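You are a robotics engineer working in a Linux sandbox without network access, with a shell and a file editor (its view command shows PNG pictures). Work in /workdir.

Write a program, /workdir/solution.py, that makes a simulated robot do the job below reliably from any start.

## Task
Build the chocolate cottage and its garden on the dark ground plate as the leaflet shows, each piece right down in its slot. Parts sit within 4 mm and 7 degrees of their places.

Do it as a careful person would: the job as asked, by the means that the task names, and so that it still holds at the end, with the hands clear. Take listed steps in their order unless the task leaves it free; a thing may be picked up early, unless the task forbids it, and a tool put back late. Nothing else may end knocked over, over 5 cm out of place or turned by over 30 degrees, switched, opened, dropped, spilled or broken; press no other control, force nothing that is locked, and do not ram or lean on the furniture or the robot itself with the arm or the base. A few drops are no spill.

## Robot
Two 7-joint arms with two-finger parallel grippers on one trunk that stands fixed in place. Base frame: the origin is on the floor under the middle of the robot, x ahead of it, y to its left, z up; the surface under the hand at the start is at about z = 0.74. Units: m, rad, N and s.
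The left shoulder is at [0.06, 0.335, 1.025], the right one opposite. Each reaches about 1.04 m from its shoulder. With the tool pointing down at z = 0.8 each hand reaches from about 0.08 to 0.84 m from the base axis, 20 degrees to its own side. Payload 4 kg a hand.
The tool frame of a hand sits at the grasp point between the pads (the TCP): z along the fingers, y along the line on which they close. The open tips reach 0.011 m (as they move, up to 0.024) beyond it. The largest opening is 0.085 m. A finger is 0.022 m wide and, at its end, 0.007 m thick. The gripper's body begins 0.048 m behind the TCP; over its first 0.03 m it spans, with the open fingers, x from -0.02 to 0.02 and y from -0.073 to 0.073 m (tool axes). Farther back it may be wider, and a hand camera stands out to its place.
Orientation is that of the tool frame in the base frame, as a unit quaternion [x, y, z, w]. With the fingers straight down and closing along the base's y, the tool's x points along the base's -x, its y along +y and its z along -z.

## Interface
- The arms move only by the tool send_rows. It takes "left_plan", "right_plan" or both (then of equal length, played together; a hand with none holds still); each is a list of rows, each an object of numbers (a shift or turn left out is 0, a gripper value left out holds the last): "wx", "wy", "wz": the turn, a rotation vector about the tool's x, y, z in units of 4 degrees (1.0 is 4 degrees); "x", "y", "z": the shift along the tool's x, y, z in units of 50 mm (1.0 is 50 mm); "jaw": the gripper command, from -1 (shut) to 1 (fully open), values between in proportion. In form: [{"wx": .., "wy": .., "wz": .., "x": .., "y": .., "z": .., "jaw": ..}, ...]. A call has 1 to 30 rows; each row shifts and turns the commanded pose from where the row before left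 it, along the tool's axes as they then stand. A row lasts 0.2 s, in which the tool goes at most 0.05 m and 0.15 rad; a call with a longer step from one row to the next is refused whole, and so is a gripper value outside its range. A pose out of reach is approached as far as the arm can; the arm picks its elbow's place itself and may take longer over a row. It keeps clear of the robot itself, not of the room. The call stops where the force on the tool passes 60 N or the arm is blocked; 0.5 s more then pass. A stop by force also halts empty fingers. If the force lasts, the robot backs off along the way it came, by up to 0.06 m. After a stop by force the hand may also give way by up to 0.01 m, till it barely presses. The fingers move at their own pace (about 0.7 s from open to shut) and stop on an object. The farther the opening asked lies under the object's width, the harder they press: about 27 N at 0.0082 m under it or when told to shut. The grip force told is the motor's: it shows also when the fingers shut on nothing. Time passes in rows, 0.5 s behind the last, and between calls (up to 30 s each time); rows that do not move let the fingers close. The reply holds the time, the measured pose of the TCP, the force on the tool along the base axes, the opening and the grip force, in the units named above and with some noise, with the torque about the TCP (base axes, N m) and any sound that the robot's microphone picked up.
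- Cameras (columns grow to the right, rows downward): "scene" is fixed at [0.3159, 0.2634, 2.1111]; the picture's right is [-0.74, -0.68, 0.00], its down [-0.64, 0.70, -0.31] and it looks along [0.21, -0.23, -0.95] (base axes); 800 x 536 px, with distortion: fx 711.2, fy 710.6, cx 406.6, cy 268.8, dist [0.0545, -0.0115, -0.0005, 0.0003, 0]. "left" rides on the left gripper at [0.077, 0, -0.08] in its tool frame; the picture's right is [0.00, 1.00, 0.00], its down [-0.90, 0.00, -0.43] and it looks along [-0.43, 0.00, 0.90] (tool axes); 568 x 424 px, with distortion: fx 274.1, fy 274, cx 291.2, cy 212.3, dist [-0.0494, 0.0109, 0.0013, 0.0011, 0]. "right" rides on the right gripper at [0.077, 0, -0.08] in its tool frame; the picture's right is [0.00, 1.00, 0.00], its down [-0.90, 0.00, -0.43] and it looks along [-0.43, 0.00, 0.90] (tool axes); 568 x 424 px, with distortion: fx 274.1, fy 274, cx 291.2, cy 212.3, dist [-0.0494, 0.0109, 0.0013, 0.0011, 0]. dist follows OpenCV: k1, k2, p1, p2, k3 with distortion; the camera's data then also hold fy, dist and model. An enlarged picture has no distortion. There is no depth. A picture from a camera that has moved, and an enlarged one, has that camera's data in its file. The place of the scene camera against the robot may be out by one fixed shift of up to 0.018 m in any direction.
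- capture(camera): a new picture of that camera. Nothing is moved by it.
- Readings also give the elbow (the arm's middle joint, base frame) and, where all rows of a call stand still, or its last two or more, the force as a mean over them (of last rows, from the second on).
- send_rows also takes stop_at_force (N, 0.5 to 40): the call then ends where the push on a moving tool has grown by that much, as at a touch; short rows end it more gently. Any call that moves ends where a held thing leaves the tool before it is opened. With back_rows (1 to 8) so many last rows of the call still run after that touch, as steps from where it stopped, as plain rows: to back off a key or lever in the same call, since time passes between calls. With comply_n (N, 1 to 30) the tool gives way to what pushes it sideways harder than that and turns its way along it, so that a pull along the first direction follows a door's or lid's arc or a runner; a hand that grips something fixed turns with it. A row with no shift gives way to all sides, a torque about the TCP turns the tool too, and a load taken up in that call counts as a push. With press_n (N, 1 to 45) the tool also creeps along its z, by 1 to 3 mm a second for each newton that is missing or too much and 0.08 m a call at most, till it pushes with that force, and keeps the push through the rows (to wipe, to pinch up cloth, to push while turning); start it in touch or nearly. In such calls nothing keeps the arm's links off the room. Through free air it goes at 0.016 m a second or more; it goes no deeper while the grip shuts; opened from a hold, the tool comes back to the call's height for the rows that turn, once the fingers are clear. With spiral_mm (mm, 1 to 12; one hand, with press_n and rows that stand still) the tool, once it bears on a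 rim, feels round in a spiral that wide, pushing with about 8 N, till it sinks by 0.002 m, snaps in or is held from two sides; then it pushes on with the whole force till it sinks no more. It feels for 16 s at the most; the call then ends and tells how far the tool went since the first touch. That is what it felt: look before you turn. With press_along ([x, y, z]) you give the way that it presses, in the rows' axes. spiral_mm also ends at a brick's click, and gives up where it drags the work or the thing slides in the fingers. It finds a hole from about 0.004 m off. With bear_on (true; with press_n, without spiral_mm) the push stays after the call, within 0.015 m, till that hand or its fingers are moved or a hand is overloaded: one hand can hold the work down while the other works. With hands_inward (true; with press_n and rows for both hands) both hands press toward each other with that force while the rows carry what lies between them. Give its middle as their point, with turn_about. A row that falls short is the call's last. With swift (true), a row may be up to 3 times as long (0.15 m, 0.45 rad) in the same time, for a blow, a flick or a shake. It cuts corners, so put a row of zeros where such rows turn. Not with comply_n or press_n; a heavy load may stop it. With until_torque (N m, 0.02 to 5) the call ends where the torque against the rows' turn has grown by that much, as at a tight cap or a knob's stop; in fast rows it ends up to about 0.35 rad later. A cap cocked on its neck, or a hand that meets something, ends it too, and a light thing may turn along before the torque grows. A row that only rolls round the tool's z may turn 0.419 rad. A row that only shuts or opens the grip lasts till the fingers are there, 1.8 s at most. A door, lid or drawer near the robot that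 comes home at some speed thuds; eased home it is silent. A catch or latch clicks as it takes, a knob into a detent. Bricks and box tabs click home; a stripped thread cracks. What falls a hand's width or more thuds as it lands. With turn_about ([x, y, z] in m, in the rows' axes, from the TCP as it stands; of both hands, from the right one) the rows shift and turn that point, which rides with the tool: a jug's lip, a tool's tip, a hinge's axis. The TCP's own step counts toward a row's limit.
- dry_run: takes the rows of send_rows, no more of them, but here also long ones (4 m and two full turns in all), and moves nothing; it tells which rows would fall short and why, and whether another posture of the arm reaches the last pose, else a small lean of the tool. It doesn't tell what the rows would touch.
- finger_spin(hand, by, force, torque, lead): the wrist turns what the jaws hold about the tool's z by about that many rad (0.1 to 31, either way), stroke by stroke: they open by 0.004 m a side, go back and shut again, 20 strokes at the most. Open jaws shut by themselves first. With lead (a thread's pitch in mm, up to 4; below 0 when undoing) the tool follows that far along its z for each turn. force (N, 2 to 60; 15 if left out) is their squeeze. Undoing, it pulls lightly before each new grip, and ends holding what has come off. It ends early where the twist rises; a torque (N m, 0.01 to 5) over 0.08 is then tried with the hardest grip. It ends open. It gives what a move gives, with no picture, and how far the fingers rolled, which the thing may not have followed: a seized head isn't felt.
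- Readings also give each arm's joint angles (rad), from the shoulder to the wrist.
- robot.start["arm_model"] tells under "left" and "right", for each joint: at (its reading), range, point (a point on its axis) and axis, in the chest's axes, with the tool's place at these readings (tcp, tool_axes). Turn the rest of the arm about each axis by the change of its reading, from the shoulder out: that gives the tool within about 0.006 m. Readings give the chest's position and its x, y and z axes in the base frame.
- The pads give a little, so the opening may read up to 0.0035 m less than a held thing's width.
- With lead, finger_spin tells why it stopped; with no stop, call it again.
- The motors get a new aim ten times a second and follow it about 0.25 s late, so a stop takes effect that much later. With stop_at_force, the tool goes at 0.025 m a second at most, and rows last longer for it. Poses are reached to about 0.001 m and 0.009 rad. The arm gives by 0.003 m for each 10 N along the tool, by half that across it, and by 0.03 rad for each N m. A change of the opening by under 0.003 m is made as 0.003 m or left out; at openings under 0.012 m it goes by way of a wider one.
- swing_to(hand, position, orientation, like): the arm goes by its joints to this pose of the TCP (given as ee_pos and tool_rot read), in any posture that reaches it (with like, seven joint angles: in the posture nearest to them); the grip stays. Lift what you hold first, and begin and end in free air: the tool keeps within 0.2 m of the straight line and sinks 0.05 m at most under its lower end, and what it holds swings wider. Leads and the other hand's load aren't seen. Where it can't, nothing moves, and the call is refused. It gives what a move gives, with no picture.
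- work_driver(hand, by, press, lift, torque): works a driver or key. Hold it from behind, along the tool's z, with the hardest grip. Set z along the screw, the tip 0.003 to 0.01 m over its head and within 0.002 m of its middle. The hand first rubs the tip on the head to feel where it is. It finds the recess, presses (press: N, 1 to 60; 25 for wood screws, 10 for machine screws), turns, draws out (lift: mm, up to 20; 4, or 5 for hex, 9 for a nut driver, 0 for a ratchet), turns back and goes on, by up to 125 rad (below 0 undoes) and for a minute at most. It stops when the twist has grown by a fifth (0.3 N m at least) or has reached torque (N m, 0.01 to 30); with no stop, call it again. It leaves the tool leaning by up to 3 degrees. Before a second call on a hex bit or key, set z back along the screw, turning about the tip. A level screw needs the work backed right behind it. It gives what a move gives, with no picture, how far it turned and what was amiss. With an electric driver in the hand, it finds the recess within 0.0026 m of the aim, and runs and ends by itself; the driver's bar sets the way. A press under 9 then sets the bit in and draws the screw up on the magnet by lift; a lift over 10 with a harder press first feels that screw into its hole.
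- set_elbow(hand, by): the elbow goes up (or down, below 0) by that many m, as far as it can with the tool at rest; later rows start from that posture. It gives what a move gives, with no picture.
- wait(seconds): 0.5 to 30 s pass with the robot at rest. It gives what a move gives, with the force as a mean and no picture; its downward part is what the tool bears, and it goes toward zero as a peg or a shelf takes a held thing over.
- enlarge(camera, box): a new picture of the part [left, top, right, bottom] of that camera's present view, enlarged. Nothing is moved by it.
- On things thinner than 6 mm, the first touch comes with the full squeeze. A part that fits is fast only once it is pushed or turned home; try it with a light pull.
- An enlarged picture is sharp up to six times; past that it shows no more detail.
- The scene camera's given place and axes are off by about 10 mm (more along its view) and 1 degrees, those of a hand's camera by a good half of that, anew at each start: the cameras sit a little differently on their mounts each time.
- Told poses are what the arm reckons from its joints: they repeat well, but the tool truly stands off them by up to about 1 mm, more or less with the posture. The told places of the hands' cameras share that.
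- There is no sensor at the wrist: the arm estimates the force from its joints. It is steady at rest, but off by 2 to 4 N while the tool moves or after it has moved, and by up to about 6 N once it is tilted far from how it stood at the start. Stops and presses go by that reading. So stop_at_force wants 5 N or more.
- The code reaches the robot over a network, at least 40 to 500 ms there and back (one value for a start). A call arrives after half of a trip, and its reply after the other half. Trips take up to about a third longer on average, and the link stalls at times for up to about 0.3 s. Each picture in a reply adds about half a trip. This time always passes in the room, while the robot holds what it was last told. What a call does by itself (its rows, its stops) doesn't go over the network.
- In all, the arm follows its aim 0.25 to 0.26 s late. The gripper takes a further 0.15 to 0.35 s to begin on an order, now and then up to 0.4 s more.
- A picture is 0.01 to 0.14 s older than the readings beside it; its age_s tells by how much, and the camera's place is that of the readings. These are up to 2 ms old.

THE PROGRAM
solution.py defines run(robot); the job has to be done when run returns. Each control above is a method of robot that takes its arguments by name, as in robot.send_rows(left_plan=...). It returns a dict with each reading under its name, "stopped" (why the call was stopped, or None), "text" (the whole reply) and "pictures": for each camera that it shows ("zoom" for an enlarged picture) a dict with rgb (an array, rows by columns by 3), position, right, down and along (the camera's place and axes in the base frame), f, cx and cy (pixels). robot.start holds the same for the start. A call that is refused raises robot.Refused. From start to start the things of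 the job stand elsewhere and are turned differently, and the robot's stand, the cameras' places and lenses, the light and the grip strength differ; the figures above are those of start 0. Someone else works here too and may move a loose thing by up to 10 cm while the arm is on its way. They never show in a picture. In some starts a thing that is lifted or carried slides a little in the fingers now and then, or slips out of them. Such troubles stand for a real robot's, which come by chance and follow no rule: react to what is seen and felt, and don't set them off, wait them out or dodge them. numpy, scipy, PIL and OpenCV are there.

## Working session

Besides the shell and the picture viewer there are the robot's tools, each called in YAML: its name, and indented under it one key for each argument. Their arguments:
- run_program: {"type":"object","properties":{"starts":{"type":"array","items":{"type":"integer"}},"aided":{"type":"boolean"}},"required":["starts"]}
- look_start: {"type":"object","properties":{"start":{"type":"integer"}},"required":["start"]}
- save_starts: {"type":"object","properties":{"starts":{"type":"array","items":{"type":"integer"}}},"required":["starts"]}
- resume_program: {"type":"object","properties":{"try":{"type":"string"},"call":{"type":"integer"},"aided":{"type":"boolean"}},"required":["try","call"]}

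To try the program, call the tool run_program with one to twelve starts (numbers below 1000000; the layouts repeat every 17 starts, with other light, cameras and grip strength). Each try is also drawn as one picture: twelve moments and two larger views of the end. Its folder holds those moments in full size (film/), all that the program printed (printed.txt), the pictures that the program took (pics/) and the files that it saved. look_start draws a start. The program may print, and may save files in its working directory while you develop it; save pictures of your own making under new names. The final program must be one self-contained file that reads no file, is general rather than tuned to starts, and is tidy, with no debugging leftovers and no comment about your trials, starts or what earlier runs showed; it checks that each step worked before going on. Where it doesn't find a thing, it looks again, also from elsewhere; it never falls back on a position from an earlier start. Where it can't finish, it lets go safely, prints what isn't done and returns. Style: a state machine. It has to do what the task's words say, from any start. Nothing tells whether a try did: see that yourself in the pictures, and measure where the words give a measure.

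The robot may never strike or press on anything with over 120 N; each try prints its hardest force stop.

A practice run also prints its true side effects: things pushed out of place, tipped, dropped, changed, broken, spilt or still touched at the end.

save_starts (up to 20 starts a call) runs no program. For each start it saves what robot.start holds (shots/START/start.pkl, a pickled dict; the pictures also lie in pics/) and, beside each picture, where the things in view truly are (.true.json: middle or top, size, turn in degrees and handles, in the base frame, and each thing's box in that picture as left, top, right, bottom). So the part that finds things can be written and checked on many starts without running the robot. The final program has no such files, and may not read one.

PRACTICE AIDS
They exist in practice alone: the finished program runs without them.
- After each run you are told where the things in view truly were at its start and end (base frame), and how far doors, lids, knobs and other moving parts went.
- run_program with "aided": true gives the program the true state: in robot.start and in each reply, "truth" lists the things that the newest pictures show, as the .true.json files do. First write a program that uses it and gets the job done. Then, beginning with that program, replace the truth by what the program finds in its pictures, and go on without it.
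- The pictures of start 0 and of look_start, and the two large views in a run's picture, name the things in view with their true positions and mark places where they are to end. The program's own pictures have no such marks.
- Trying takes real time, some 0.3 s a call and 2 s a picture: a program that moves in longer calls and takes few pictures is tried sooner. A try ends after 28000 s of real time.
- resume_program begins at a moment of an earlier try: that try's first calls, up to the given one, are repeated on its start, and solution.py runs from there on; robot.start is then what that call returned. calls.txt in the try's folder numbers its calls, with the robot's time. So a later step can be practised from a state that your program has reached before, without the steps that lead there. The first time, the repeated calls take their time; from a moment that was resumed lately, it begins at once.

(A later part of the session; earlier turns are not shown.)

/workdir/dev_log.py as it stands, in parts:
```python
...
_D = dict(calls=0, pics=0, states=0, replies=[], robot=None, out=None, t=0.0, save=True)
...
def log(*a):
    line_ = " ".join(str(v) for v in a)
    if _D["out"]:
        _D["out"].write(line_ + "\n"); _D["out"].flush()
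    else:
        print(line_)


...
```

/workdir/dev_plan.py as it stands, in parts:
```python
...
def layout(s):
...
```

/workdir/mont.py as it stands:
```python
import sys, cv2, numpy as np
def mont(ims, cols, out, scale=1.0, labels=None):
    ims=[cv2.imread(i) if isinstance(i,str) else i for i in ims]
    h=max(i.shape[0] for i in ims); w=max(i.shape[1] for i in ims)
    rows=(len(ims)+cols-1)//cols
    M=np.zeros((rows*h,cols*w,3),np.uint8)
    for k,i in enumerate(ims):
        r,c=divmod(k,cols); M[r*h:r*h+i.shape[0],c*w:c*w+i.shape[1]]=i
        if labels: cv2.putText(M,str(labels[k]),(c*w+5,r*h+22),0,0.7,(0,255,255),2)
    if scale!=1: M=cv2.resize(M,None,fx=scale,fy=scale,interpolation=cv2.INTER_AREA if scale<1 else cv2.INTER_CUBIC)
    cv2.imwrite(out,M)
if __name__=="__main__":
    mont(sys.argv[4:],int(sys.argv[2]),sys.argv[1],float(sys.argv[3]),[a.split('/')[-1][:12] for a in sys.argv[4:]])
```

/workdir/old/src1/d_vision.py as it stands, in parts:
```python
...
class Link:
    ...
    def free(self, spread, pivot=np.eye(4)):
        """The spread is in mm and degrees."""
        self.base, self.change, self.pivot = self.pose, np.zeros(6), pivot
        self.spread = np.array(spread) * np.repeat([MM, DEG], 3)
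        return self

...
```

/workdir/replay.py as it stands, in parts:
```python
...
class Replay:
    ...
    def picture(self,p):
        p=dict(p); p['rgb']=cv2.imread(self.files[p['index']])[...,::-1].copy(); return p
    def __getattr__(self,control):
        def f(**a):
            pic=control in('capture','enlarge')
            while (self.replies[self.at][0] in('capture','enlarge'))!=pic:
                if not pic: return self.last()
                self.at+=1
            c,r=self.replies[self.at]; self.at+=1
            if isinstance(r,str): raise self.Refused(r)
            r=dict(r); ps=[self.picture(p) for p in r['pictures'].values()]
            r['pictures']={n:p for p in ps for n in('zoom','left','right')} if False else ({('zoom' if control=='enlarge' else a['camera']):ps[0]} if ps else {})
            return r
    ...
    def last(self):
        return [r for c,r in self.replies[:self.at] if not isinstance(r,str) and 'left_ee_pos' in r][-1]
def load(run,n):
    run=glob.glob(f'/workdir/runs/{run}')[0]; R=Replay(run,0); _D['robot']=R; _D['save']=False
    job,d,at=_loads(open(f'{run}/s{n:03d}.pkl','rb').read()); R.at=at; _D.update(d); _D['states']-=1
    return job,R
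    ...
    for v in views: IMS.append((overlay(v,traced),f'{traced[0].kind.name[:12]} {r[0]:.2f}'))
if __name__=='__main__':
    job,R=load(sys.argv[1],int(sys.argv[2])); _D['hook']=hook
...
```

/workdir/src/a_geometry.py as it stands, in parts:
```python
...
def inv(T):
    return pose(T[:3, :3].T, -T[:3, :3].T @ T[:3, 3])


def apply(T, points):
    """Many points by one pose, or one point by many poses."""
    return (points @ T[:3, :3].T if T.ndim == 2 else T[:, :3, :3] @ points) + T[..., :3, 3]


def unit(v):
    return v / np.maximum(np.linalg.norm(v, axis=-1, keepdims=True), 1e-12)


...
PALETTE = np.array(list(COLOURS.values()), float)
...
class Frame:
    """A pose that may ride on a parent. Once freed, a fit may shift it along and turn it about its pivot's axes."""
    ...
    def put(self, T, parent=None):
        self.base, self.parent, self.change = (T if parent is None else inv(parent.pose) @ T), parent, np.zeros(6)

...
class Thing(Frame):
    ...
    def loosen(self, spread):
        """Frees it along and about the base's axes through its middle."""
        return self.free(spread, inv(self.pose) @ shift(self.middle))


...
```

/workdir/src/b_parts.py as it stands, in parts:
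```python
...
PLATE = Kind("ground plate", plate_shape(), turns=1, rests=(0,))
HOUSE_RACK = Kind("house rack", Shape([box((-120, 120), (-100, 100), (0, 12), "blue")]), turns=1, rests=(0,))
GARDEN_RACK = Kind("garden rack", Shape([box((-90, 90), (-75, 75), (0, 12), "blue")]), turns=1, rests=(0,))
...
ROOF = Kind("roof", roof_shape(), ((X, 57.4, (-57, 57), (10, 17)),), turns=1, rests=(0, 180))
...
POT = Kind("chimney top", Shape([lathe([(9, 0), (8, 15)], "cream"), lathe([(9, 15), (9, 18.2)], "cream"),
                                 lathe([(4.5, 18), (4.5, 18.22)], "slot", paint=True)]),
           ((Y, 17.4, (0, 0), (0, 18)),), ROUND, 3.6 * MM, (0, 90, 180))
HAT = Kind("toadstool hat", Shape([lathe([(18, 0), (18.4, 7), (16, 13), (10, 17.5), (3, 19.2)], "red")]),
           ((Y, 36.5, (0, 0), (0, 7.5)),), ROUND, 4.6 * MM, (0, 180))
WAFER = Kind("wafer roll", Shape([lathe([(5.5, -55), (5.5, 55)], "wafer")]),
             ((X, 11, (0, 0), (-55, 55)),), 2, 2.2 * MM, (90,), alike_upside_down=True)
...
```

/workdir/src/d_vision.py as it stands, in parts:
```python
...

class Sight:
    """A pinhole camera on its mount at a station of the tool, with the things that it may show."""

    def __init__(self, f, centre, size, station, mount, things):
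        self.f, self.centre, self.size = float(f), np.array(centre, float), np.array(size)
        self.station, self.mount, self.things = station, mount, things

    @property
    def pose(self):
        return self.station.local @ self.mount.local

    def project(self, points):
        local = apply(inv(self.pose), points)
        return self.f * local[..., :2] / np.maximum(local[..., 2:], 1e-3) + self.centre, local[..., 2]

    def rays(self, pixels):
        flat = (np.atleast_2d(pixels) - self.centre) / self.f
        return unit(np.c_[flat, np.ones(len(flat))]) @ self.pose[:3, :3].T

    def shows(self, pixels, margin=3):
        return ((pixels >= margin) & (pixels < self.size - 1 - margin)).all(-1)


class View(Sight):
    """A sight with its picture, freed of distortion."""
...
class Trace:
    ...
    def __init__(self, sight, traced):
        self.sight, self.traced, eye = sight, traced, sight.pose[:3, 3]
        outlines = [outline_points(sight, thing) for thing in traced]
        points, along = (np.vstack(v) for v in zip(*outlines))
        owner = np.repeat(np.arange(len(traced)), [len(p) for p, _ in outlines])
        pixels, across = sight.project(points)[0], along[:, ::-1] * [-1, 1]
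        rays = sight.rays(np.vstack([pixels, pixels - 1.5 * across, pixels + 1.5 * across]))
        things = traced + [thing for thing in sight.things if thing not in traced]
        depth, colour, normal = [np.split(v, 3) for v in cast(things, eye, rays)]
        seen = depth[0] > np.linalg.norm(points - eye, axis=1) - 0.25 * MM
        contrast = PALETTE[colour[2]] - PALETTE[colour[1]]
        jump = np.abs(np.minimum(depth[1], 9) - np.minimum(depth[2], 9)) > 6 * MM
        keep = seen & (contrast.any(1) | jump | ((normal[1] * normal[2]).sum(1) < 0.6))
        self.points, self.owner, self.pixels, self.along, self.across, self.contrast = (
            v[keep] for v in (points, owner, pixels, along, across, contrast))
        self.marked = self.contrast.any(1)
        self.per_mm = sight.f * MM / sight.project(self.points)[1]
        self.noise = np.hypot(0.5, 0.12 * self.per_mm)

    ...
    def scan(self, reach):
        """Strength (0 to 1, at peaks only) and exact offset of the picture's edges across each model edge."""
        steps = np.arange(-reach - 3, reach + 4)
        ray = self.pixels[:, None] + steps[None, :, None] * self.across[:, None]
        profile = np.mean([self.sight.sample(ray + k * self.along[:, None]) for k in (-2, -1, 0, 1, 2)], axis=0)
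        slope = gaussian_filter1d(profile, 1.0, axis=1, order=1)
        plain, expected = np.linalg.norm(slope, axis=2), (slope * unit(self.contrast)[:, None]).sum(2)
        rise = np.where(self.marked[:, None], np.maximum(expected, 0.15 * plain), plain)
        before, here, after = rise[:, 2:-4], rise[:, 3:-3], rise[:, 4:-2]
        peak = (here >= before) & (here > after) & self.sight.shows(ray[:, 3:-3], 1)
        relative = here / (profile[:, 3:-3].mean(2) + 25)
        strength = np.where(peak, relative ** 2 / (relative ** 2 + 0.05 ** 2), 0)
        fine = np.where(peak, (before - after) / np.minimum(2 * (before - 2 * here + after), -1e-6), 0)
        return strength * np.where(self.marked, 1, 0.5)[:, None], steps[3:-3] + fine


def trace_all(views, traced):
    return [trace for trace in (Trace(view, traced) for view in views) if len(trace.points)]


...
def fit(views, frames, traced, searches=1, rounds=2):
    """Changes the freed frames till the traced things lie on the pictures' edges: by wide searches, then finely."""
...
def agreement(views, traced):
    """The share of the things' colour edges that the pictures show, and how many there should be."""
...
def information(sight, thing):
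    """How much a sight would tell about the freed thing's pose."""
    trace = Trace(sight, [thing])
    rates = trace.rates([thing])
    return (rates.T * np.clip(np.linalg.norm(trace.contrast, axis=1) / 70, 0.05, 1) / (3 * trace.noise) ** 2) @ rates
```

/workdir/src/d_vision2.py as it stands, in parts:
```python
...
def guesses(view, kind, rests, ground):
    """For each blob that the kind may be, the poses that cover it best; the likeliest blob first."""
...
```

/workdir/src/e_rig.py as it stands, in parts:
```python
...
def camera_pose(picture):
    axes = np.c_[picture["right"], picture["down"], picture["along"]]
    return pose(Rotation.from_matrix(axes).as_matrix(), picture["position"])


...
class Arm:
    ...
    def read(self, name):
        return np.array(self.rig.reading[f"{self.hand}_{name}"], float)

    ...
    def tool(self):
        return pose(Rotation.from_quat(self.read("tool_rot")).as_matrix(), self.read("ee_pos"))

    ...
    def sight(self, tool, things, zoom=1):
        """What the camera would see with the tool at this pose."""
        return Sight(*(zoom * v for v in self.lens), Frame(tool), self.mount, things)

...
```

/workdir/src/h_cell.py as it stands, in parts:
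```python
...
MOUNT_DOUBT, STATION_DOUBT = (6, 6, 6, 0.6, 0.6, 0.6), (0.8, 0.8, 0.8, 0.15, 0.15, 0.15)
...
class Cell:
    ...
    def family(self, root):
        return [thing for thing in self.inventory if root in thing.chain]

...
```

View /workdir/v/a.png

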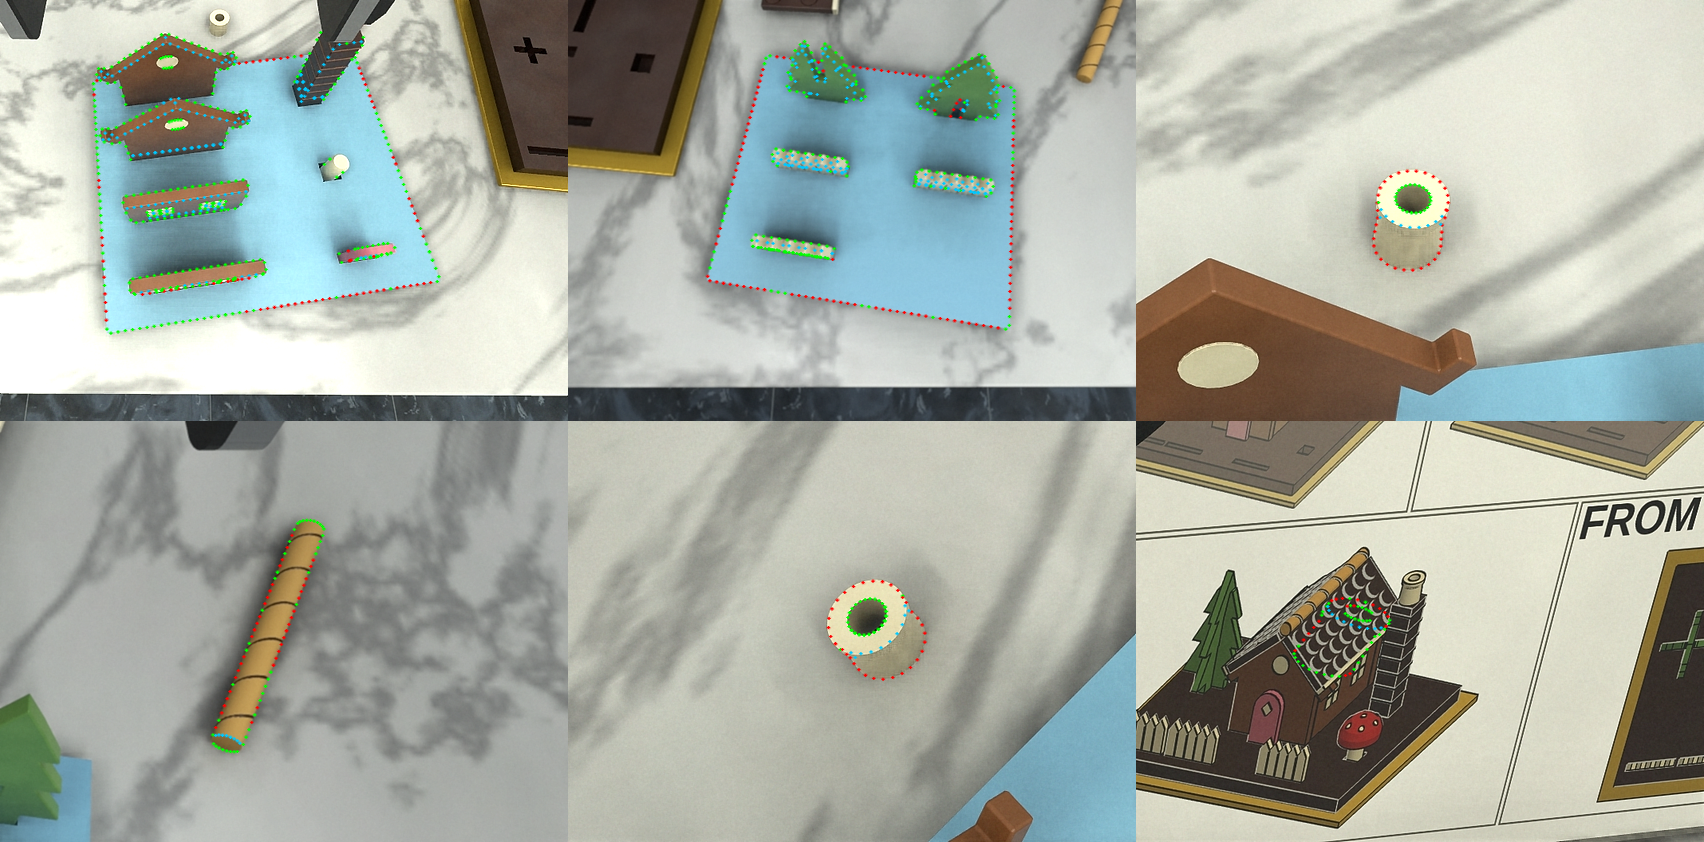

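```bash
cd /workdir && python3 - <<'E'
p='/workdir/src/d_vision.py'; s=open(p).read()
s=s.replace('''class Sight:''','''TONES = np.array([(3, 0, 1 / 3), (-3, -3, 1 / 3), (0, 3, 1 / 3)])     # from log colour to two hues and the brightness
DARKNESS = 12                                                         # added to colours before their log is taken


class Sight:''')
s=s.replace("        contrast = PALETTE[colour[2]] - PALETTE[colour[1]]\n","        contrast = np.log((PALETTE[colour[2]] + DARKNESS) / (PALETTE[colour[1]] + DARKNESS)) @ TONES\n")
a=s.index("        slope = gaussian_filter1d"); b=s.index("def trace_all")
s=s[:a]+'''        smooth = gaussian_filter1d(profile, 1.0, axis=1) + DARKNESS
        slope, level = (gaussian_filter1d(profile, 1.0, axis=1, order=1) / smooth) @ TONES, smooth.mean(2)
        hue_step, light_step = np.linalg.norm(self.contrast[:, :2], axis=1, keepdims=True), self.contrast[:, 2:]
        hue = (slope[..., :2] * unit(self.contrast[:, None, :2])).sum(2)
        light = np.where(np.abs(light_step) > 0.7, slope[..., 2] * np.sign(light_step), np.abs(slope[..., 2]))
        trust = hue_step / (hue_step + np.abs(light_step) + 0.15)       # shadows change the light, but not the hue
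        rise = trust * hue + (1 - trust) * np.where(trust > 0.7, np.minimum(light, 3 * hue), light)
        faint = np.maximum(0.06 * (trust * hue_step + (1 - trust) * np.abs(light_step)), 0.012 + 2.5 / level)
        before, here, after = ((rise * level)[:, k:k - 6 or None] for k in (2, 3, 4))
        peak = (here >= before) & (here > np.maximum(after, 0)) & self.sight.shows(ray[:, 3:-3], 1)
        strength = np.where(peak, (rise ** 2 / (rise ** 2 + faint ** 2))[:, 3:-3], 0)
        fine = np.where(peak, (before - after) / np.minimum(2 * (before - 2 * here + after), -1e-6), 0)
        return strength * np.where(self.marked, 1, 0.5)[:, None], steps[3:-3] + fine


'''+s[b:]
s=s.replace("(rise * level)[:, k:k - 6 or None]","(rise * level)[:, k:k - 6]")
s=s.replace("np.clip(np.linalg.norm(trace.contrast, axis=1) / 70, 0.05, 1)","np.clip(np.linalg.norm(trace.contrast, axis=1), 0.05, 1)")
open(p,'w').write(s)
E
cat > dev_ident.py <<'E'
"""For every wide picture of the survey: the verdicts on each kind, using the wide picture and any later zoom from the same place."""
import sys; A=sys.argv[1:]; sys.argv=['x']
exec(open('/workdir/replay.py').read().split("if __name__")[0])
from dev_plan import layout
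for run in A:
    job,R=load(run,3); cell=job.cell; _D['out']=open('/dev/null','w'); true=layout(int(run.split('start')[1])%17)
    pics=[(c,R.picture(list(r['pictures'].values())[0]),i) for i,(c,r) in enumerate(R.replies) if c in('capture','enlarge')]
    roots=[t for t in cell.inventory if t.parent is None and t.kind is not PLATE]
    for k,(c,p,i) in enumerate(pics[:50]):
        if c!='capture' or k<8: continue
        R.at=i; cell.rig.reading=R.last(); arm=min(cell.arms.values(),key=lambda a:np.linalg.norm(a.tool[:3,3]-p['position']))
        mk=lambda q,th:View(q,Frame(camera_pose(q)@inv(arm.nominal)).free(STATION_DOUBT,arm.mount.local),arm.mount,th)
        base=[cell.plate]+[x for a in cell.arms.values() for x in a.body]
        zooms=[q for c2,q,_ in pics[k+1:k+8] if c2=='enlarge' and np.linalg.norm(q['position']-p['position'])<0.002]
        view=mk(p,base); txt=''
        for kind in (HOUSE_RACK,GARDEN_RACK,ROOF,WAFER,HAT,POT):
            root=[t for t in roots if t.kind is kind][0]; fam=cell.family(root)
            for poses in guesses(view,kind,kind.rests[:1],lambda s:cell.level)[:3]:
                if not view.shows(view.project(apply(poses[0],root.shape.corners))[0]).all(): continue
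                vs=[mk(q,base) for q in zooms]; vs=[v for v in vs if v.shows(v.project(apply(poses[0],root.shape.corners))[0]).all()]
                close=max(vs+[mk(p,base)],key=lambda v:v.f); ver=[]
                for T in poses:
                    root.put(T); close.station.change=np.zeros(6)
                    fit([close],[root.loosen((6,6,0,0,0,7)),close.station],fam,searches=2); sh,n=agreement([close],fam); ver.append((sh*min(n/30,1),n,root.middle))
                sh,n,m=max(ver,key=lambda v:v[0]); d=min(np.linalg.norm(m-t.middle) for t in true if t.kind.name==kind.name)
                txt+=f" {'+' if d<0.02 else '-'}{kind.name.split()[0][:5]}:{sh:.2f}"+('' if close.f>300 else 'w')
        print(run,k+1,txt)
E
python3 dev_ident.py 009_start0 009_start1 009_start3
```

```text
009_start0 9  +house:0.96 -garde:0.39 -roof:0.29 -chimn:1.00 -chimn:0.68 -chimn:0.21
009_start0 14  -house:0.18w +garde:0.96 +roof:1.00 +roof:0.99 -roof:0.70w +wafer:1.00
009_start0 19  -roof:0.43w -roof:0.52 -toads:0.97 -chimn:1.00 -chimn:0.51 -chimn:0.30w
009_start0 24  +roof:1.00w +roof:1.00w -roof:0.37w -chimn:0.98 -chimn:0.03w
009_start0 26  -roof:0.38w -roof:0.28w -roof:0.23w -chimn:1.00 -chimn:0.15
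009_start0 29  +roof:0.98w +roof:1.00w +wafer:1.00
009_start0 31  -garde:0.36w -roof:0.37w -roof:0.09w -toads:0.73w -chimn:1.00 -chimn:0.05 -chimn:0.00w
009_start0 35  +roof:1.00w -roof:0.46w -chimn:0.07w
009_start0 36  +house:0.88w -garde:0.22w -roof:0.22w -roof:0.37w -chimn:0.89 -chimn:0.08
009_start0 39  -house:0.21w +garde:0.92 +roof:1.00w +roof:0.69w -roof:0.38w +wafer:1.00
009_start0 42  -roof:0.56w -toads:0.80w -chimn:1.00 -chimn:0.44
009_start0 46  +roof:0.96w +roof:1.00w -roof:0.41w -chimn:0.27
009_start0 48  -house:0.17w +garde:0.95 +roof:0.93w +roof:0.93w +wafer:1.00 -chimn:0.41 -chimn:0.25 -chimn:0.24
009_start1 9  +house:0.95 -garde:0.33 +toads:0.93 +chimn:1.00 -chimn:0.17 -chimn:0.14
009_start1 15  -house:0.24w +garde:0.95 +roof:1.00 +roof:1.00 -chimn:0.13 -chimn:0.30
009_start1 20  -roof:0.40 -roof:0.53w +toads:0.67w +chimn:1.00 -chimn:0.59w -chimn:0.18
009_start1 24  +roof:1.00w +roof:1.00w -roof:0.40w
009_start1 25  -roof:0.35w -roof:0.27w -roof:0.45w +toads:0.63w +chimn:1.00 -chimn:0.07
009_start1 28  +roof:1.00w +roof:0.98w -roof:0.63w +wafer:1.00
009_start1 30  -roof:0.30w +chimn:1.00 -chimn:0.12 -chimn:0.14
009_start1 34  +roof:1.00w -roof:0.89w -chimn:0.00w
009_start1 35  -garde:0.26w -roof:0.38w -roof:0.50w +toads:0.60w +chimn:1.00 -chimn:0.14 -chimn:0.08
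009_start1 39  -house:0.14w +garde:0.98w +roof:0.96w -roof:0.25w -roof:0.20w +wafer:0.60w -chimn:0.00w
009_start1 40  -roof:0.66 -roof:0.32w +toads:0.60w +chimn:1.00 -chimn:0.13 -chimn:0.28
009_start1 44  +roof:1.00w +roof:1.00w +wafer:1.00w
009_start1 45  +house:0.95w -garde:0.33w +chimn:1.00 -chimn:0.19 -chimn:0.13
009_start1 49  -house:0.25w +garde:1.00w +roof:1.00w +roof:1.00w +wafer:0.27w -chimn:0.13
009_start3 9  -house:0.47w -garde:0.59w -toads:0.30w -chimn:0.07w -chimn:0.30w
009_start3 10  +roof:0.97w +roof:0.94w -roof:0.40w -wafer:0.10w -chimn:0.60w -chimn:0.07w -chimn:0.07w
009_start3 11  +house:0.92 -garde:0.28 -roof:0.29 -toads:0.93 -chimn:0.94 -chimn:0.59 -chimn:0.18
009_start3 17  -house:0.20w +garde:0.97 +roof:1.00 +roof:1.00 -roof:0.81w +wafer:1.00
009_start3 22  -roof:0.50w +roof:0.73w -roof:0.30w -wafer:0.00 +toads:0.73w -chimn:1.00 -chimn:0.57w -chimn:0.16
009_start3 27  +roof:1.00w +roof:1.00w -roof:0.55w +toads:0.63 -chimn:1.00 -chimn:0.33
009_start3 31  -roof:0.40w -roof:0.43w -toads:0.77w -chimn:0.15
009_start3 33  +roof:1.00w +roof:1.00w -roof:0.67w +wafer:1.00
009_start3 35  -garde:0.13w -roof:0.29w -wafer:0.44 -toads:0.73w -chimn:1.00 -chimn:0.31 -chimn:0.00w
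009_start3 40  +roof:1.00w -roof:0.50w -chimn:0.00 -chimn:0.07w
009_start3 43  -garde:0.31w -roof:0.38w -roof:0.30w -toads:0.80w -chimn:0.08
009_start3 45  +garde:0.98w +roof:1.00w +roof:0.80w +wafer:0.67w -chimn:0.03w -chimn:0.20 -chimn:0.00w
009_start3 47  -wafer:0.00w -toads:0.80w -chimn:1.00 -chimn:0.25
009_start3 50  +roof:1.00w +roof:0.99w -chimn:0.42 -chimn:0.42 -chimn:0.36
```

```bash
cd /workdir; ls; wc -l src/*; cat build.py
```

```text
build.py
cal0.pkl
dev_cal.py
dev_core.py
dev_find.py
dev_ident.py
dev_log.py
dev_m1.py
dev_m2.py
dev_m3.py
dev_m4.py
dev_pad.py
dev_plan.py
dev_rect.py
exp1.py
exp2.py
exp3.py
exp_head.py
lib0.py
mont.py
old
pics
replay.py
runs
shots
solution.py
src
start0
truth.py
v
vw.py
  287 src/a_geometry.py
  221 src/b_parts.py
   90 src/c_arm.py
  185 src/d_vision.py
   95 src/d_vision2.py
  159 src/e_rig.py
  224 src/f_plan.py
   68 src/g_route.py
  266 src/h_cell.py
  301 src/i_job.py
 1896 total
"""build.py [extra files...]: concatenates src/*.py (+ dev trailers) into solution.py"""
import sys,glob
text=''.join(open(f).read() for f in sorted(glob.glob('/workdir/src/*.py')))
for f in sys.argv[1:]: text+='\n\n'+open(f).read()
open('/workdir/solution.py','w').write(text); print(len(text.splitlines()),'lines')
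```

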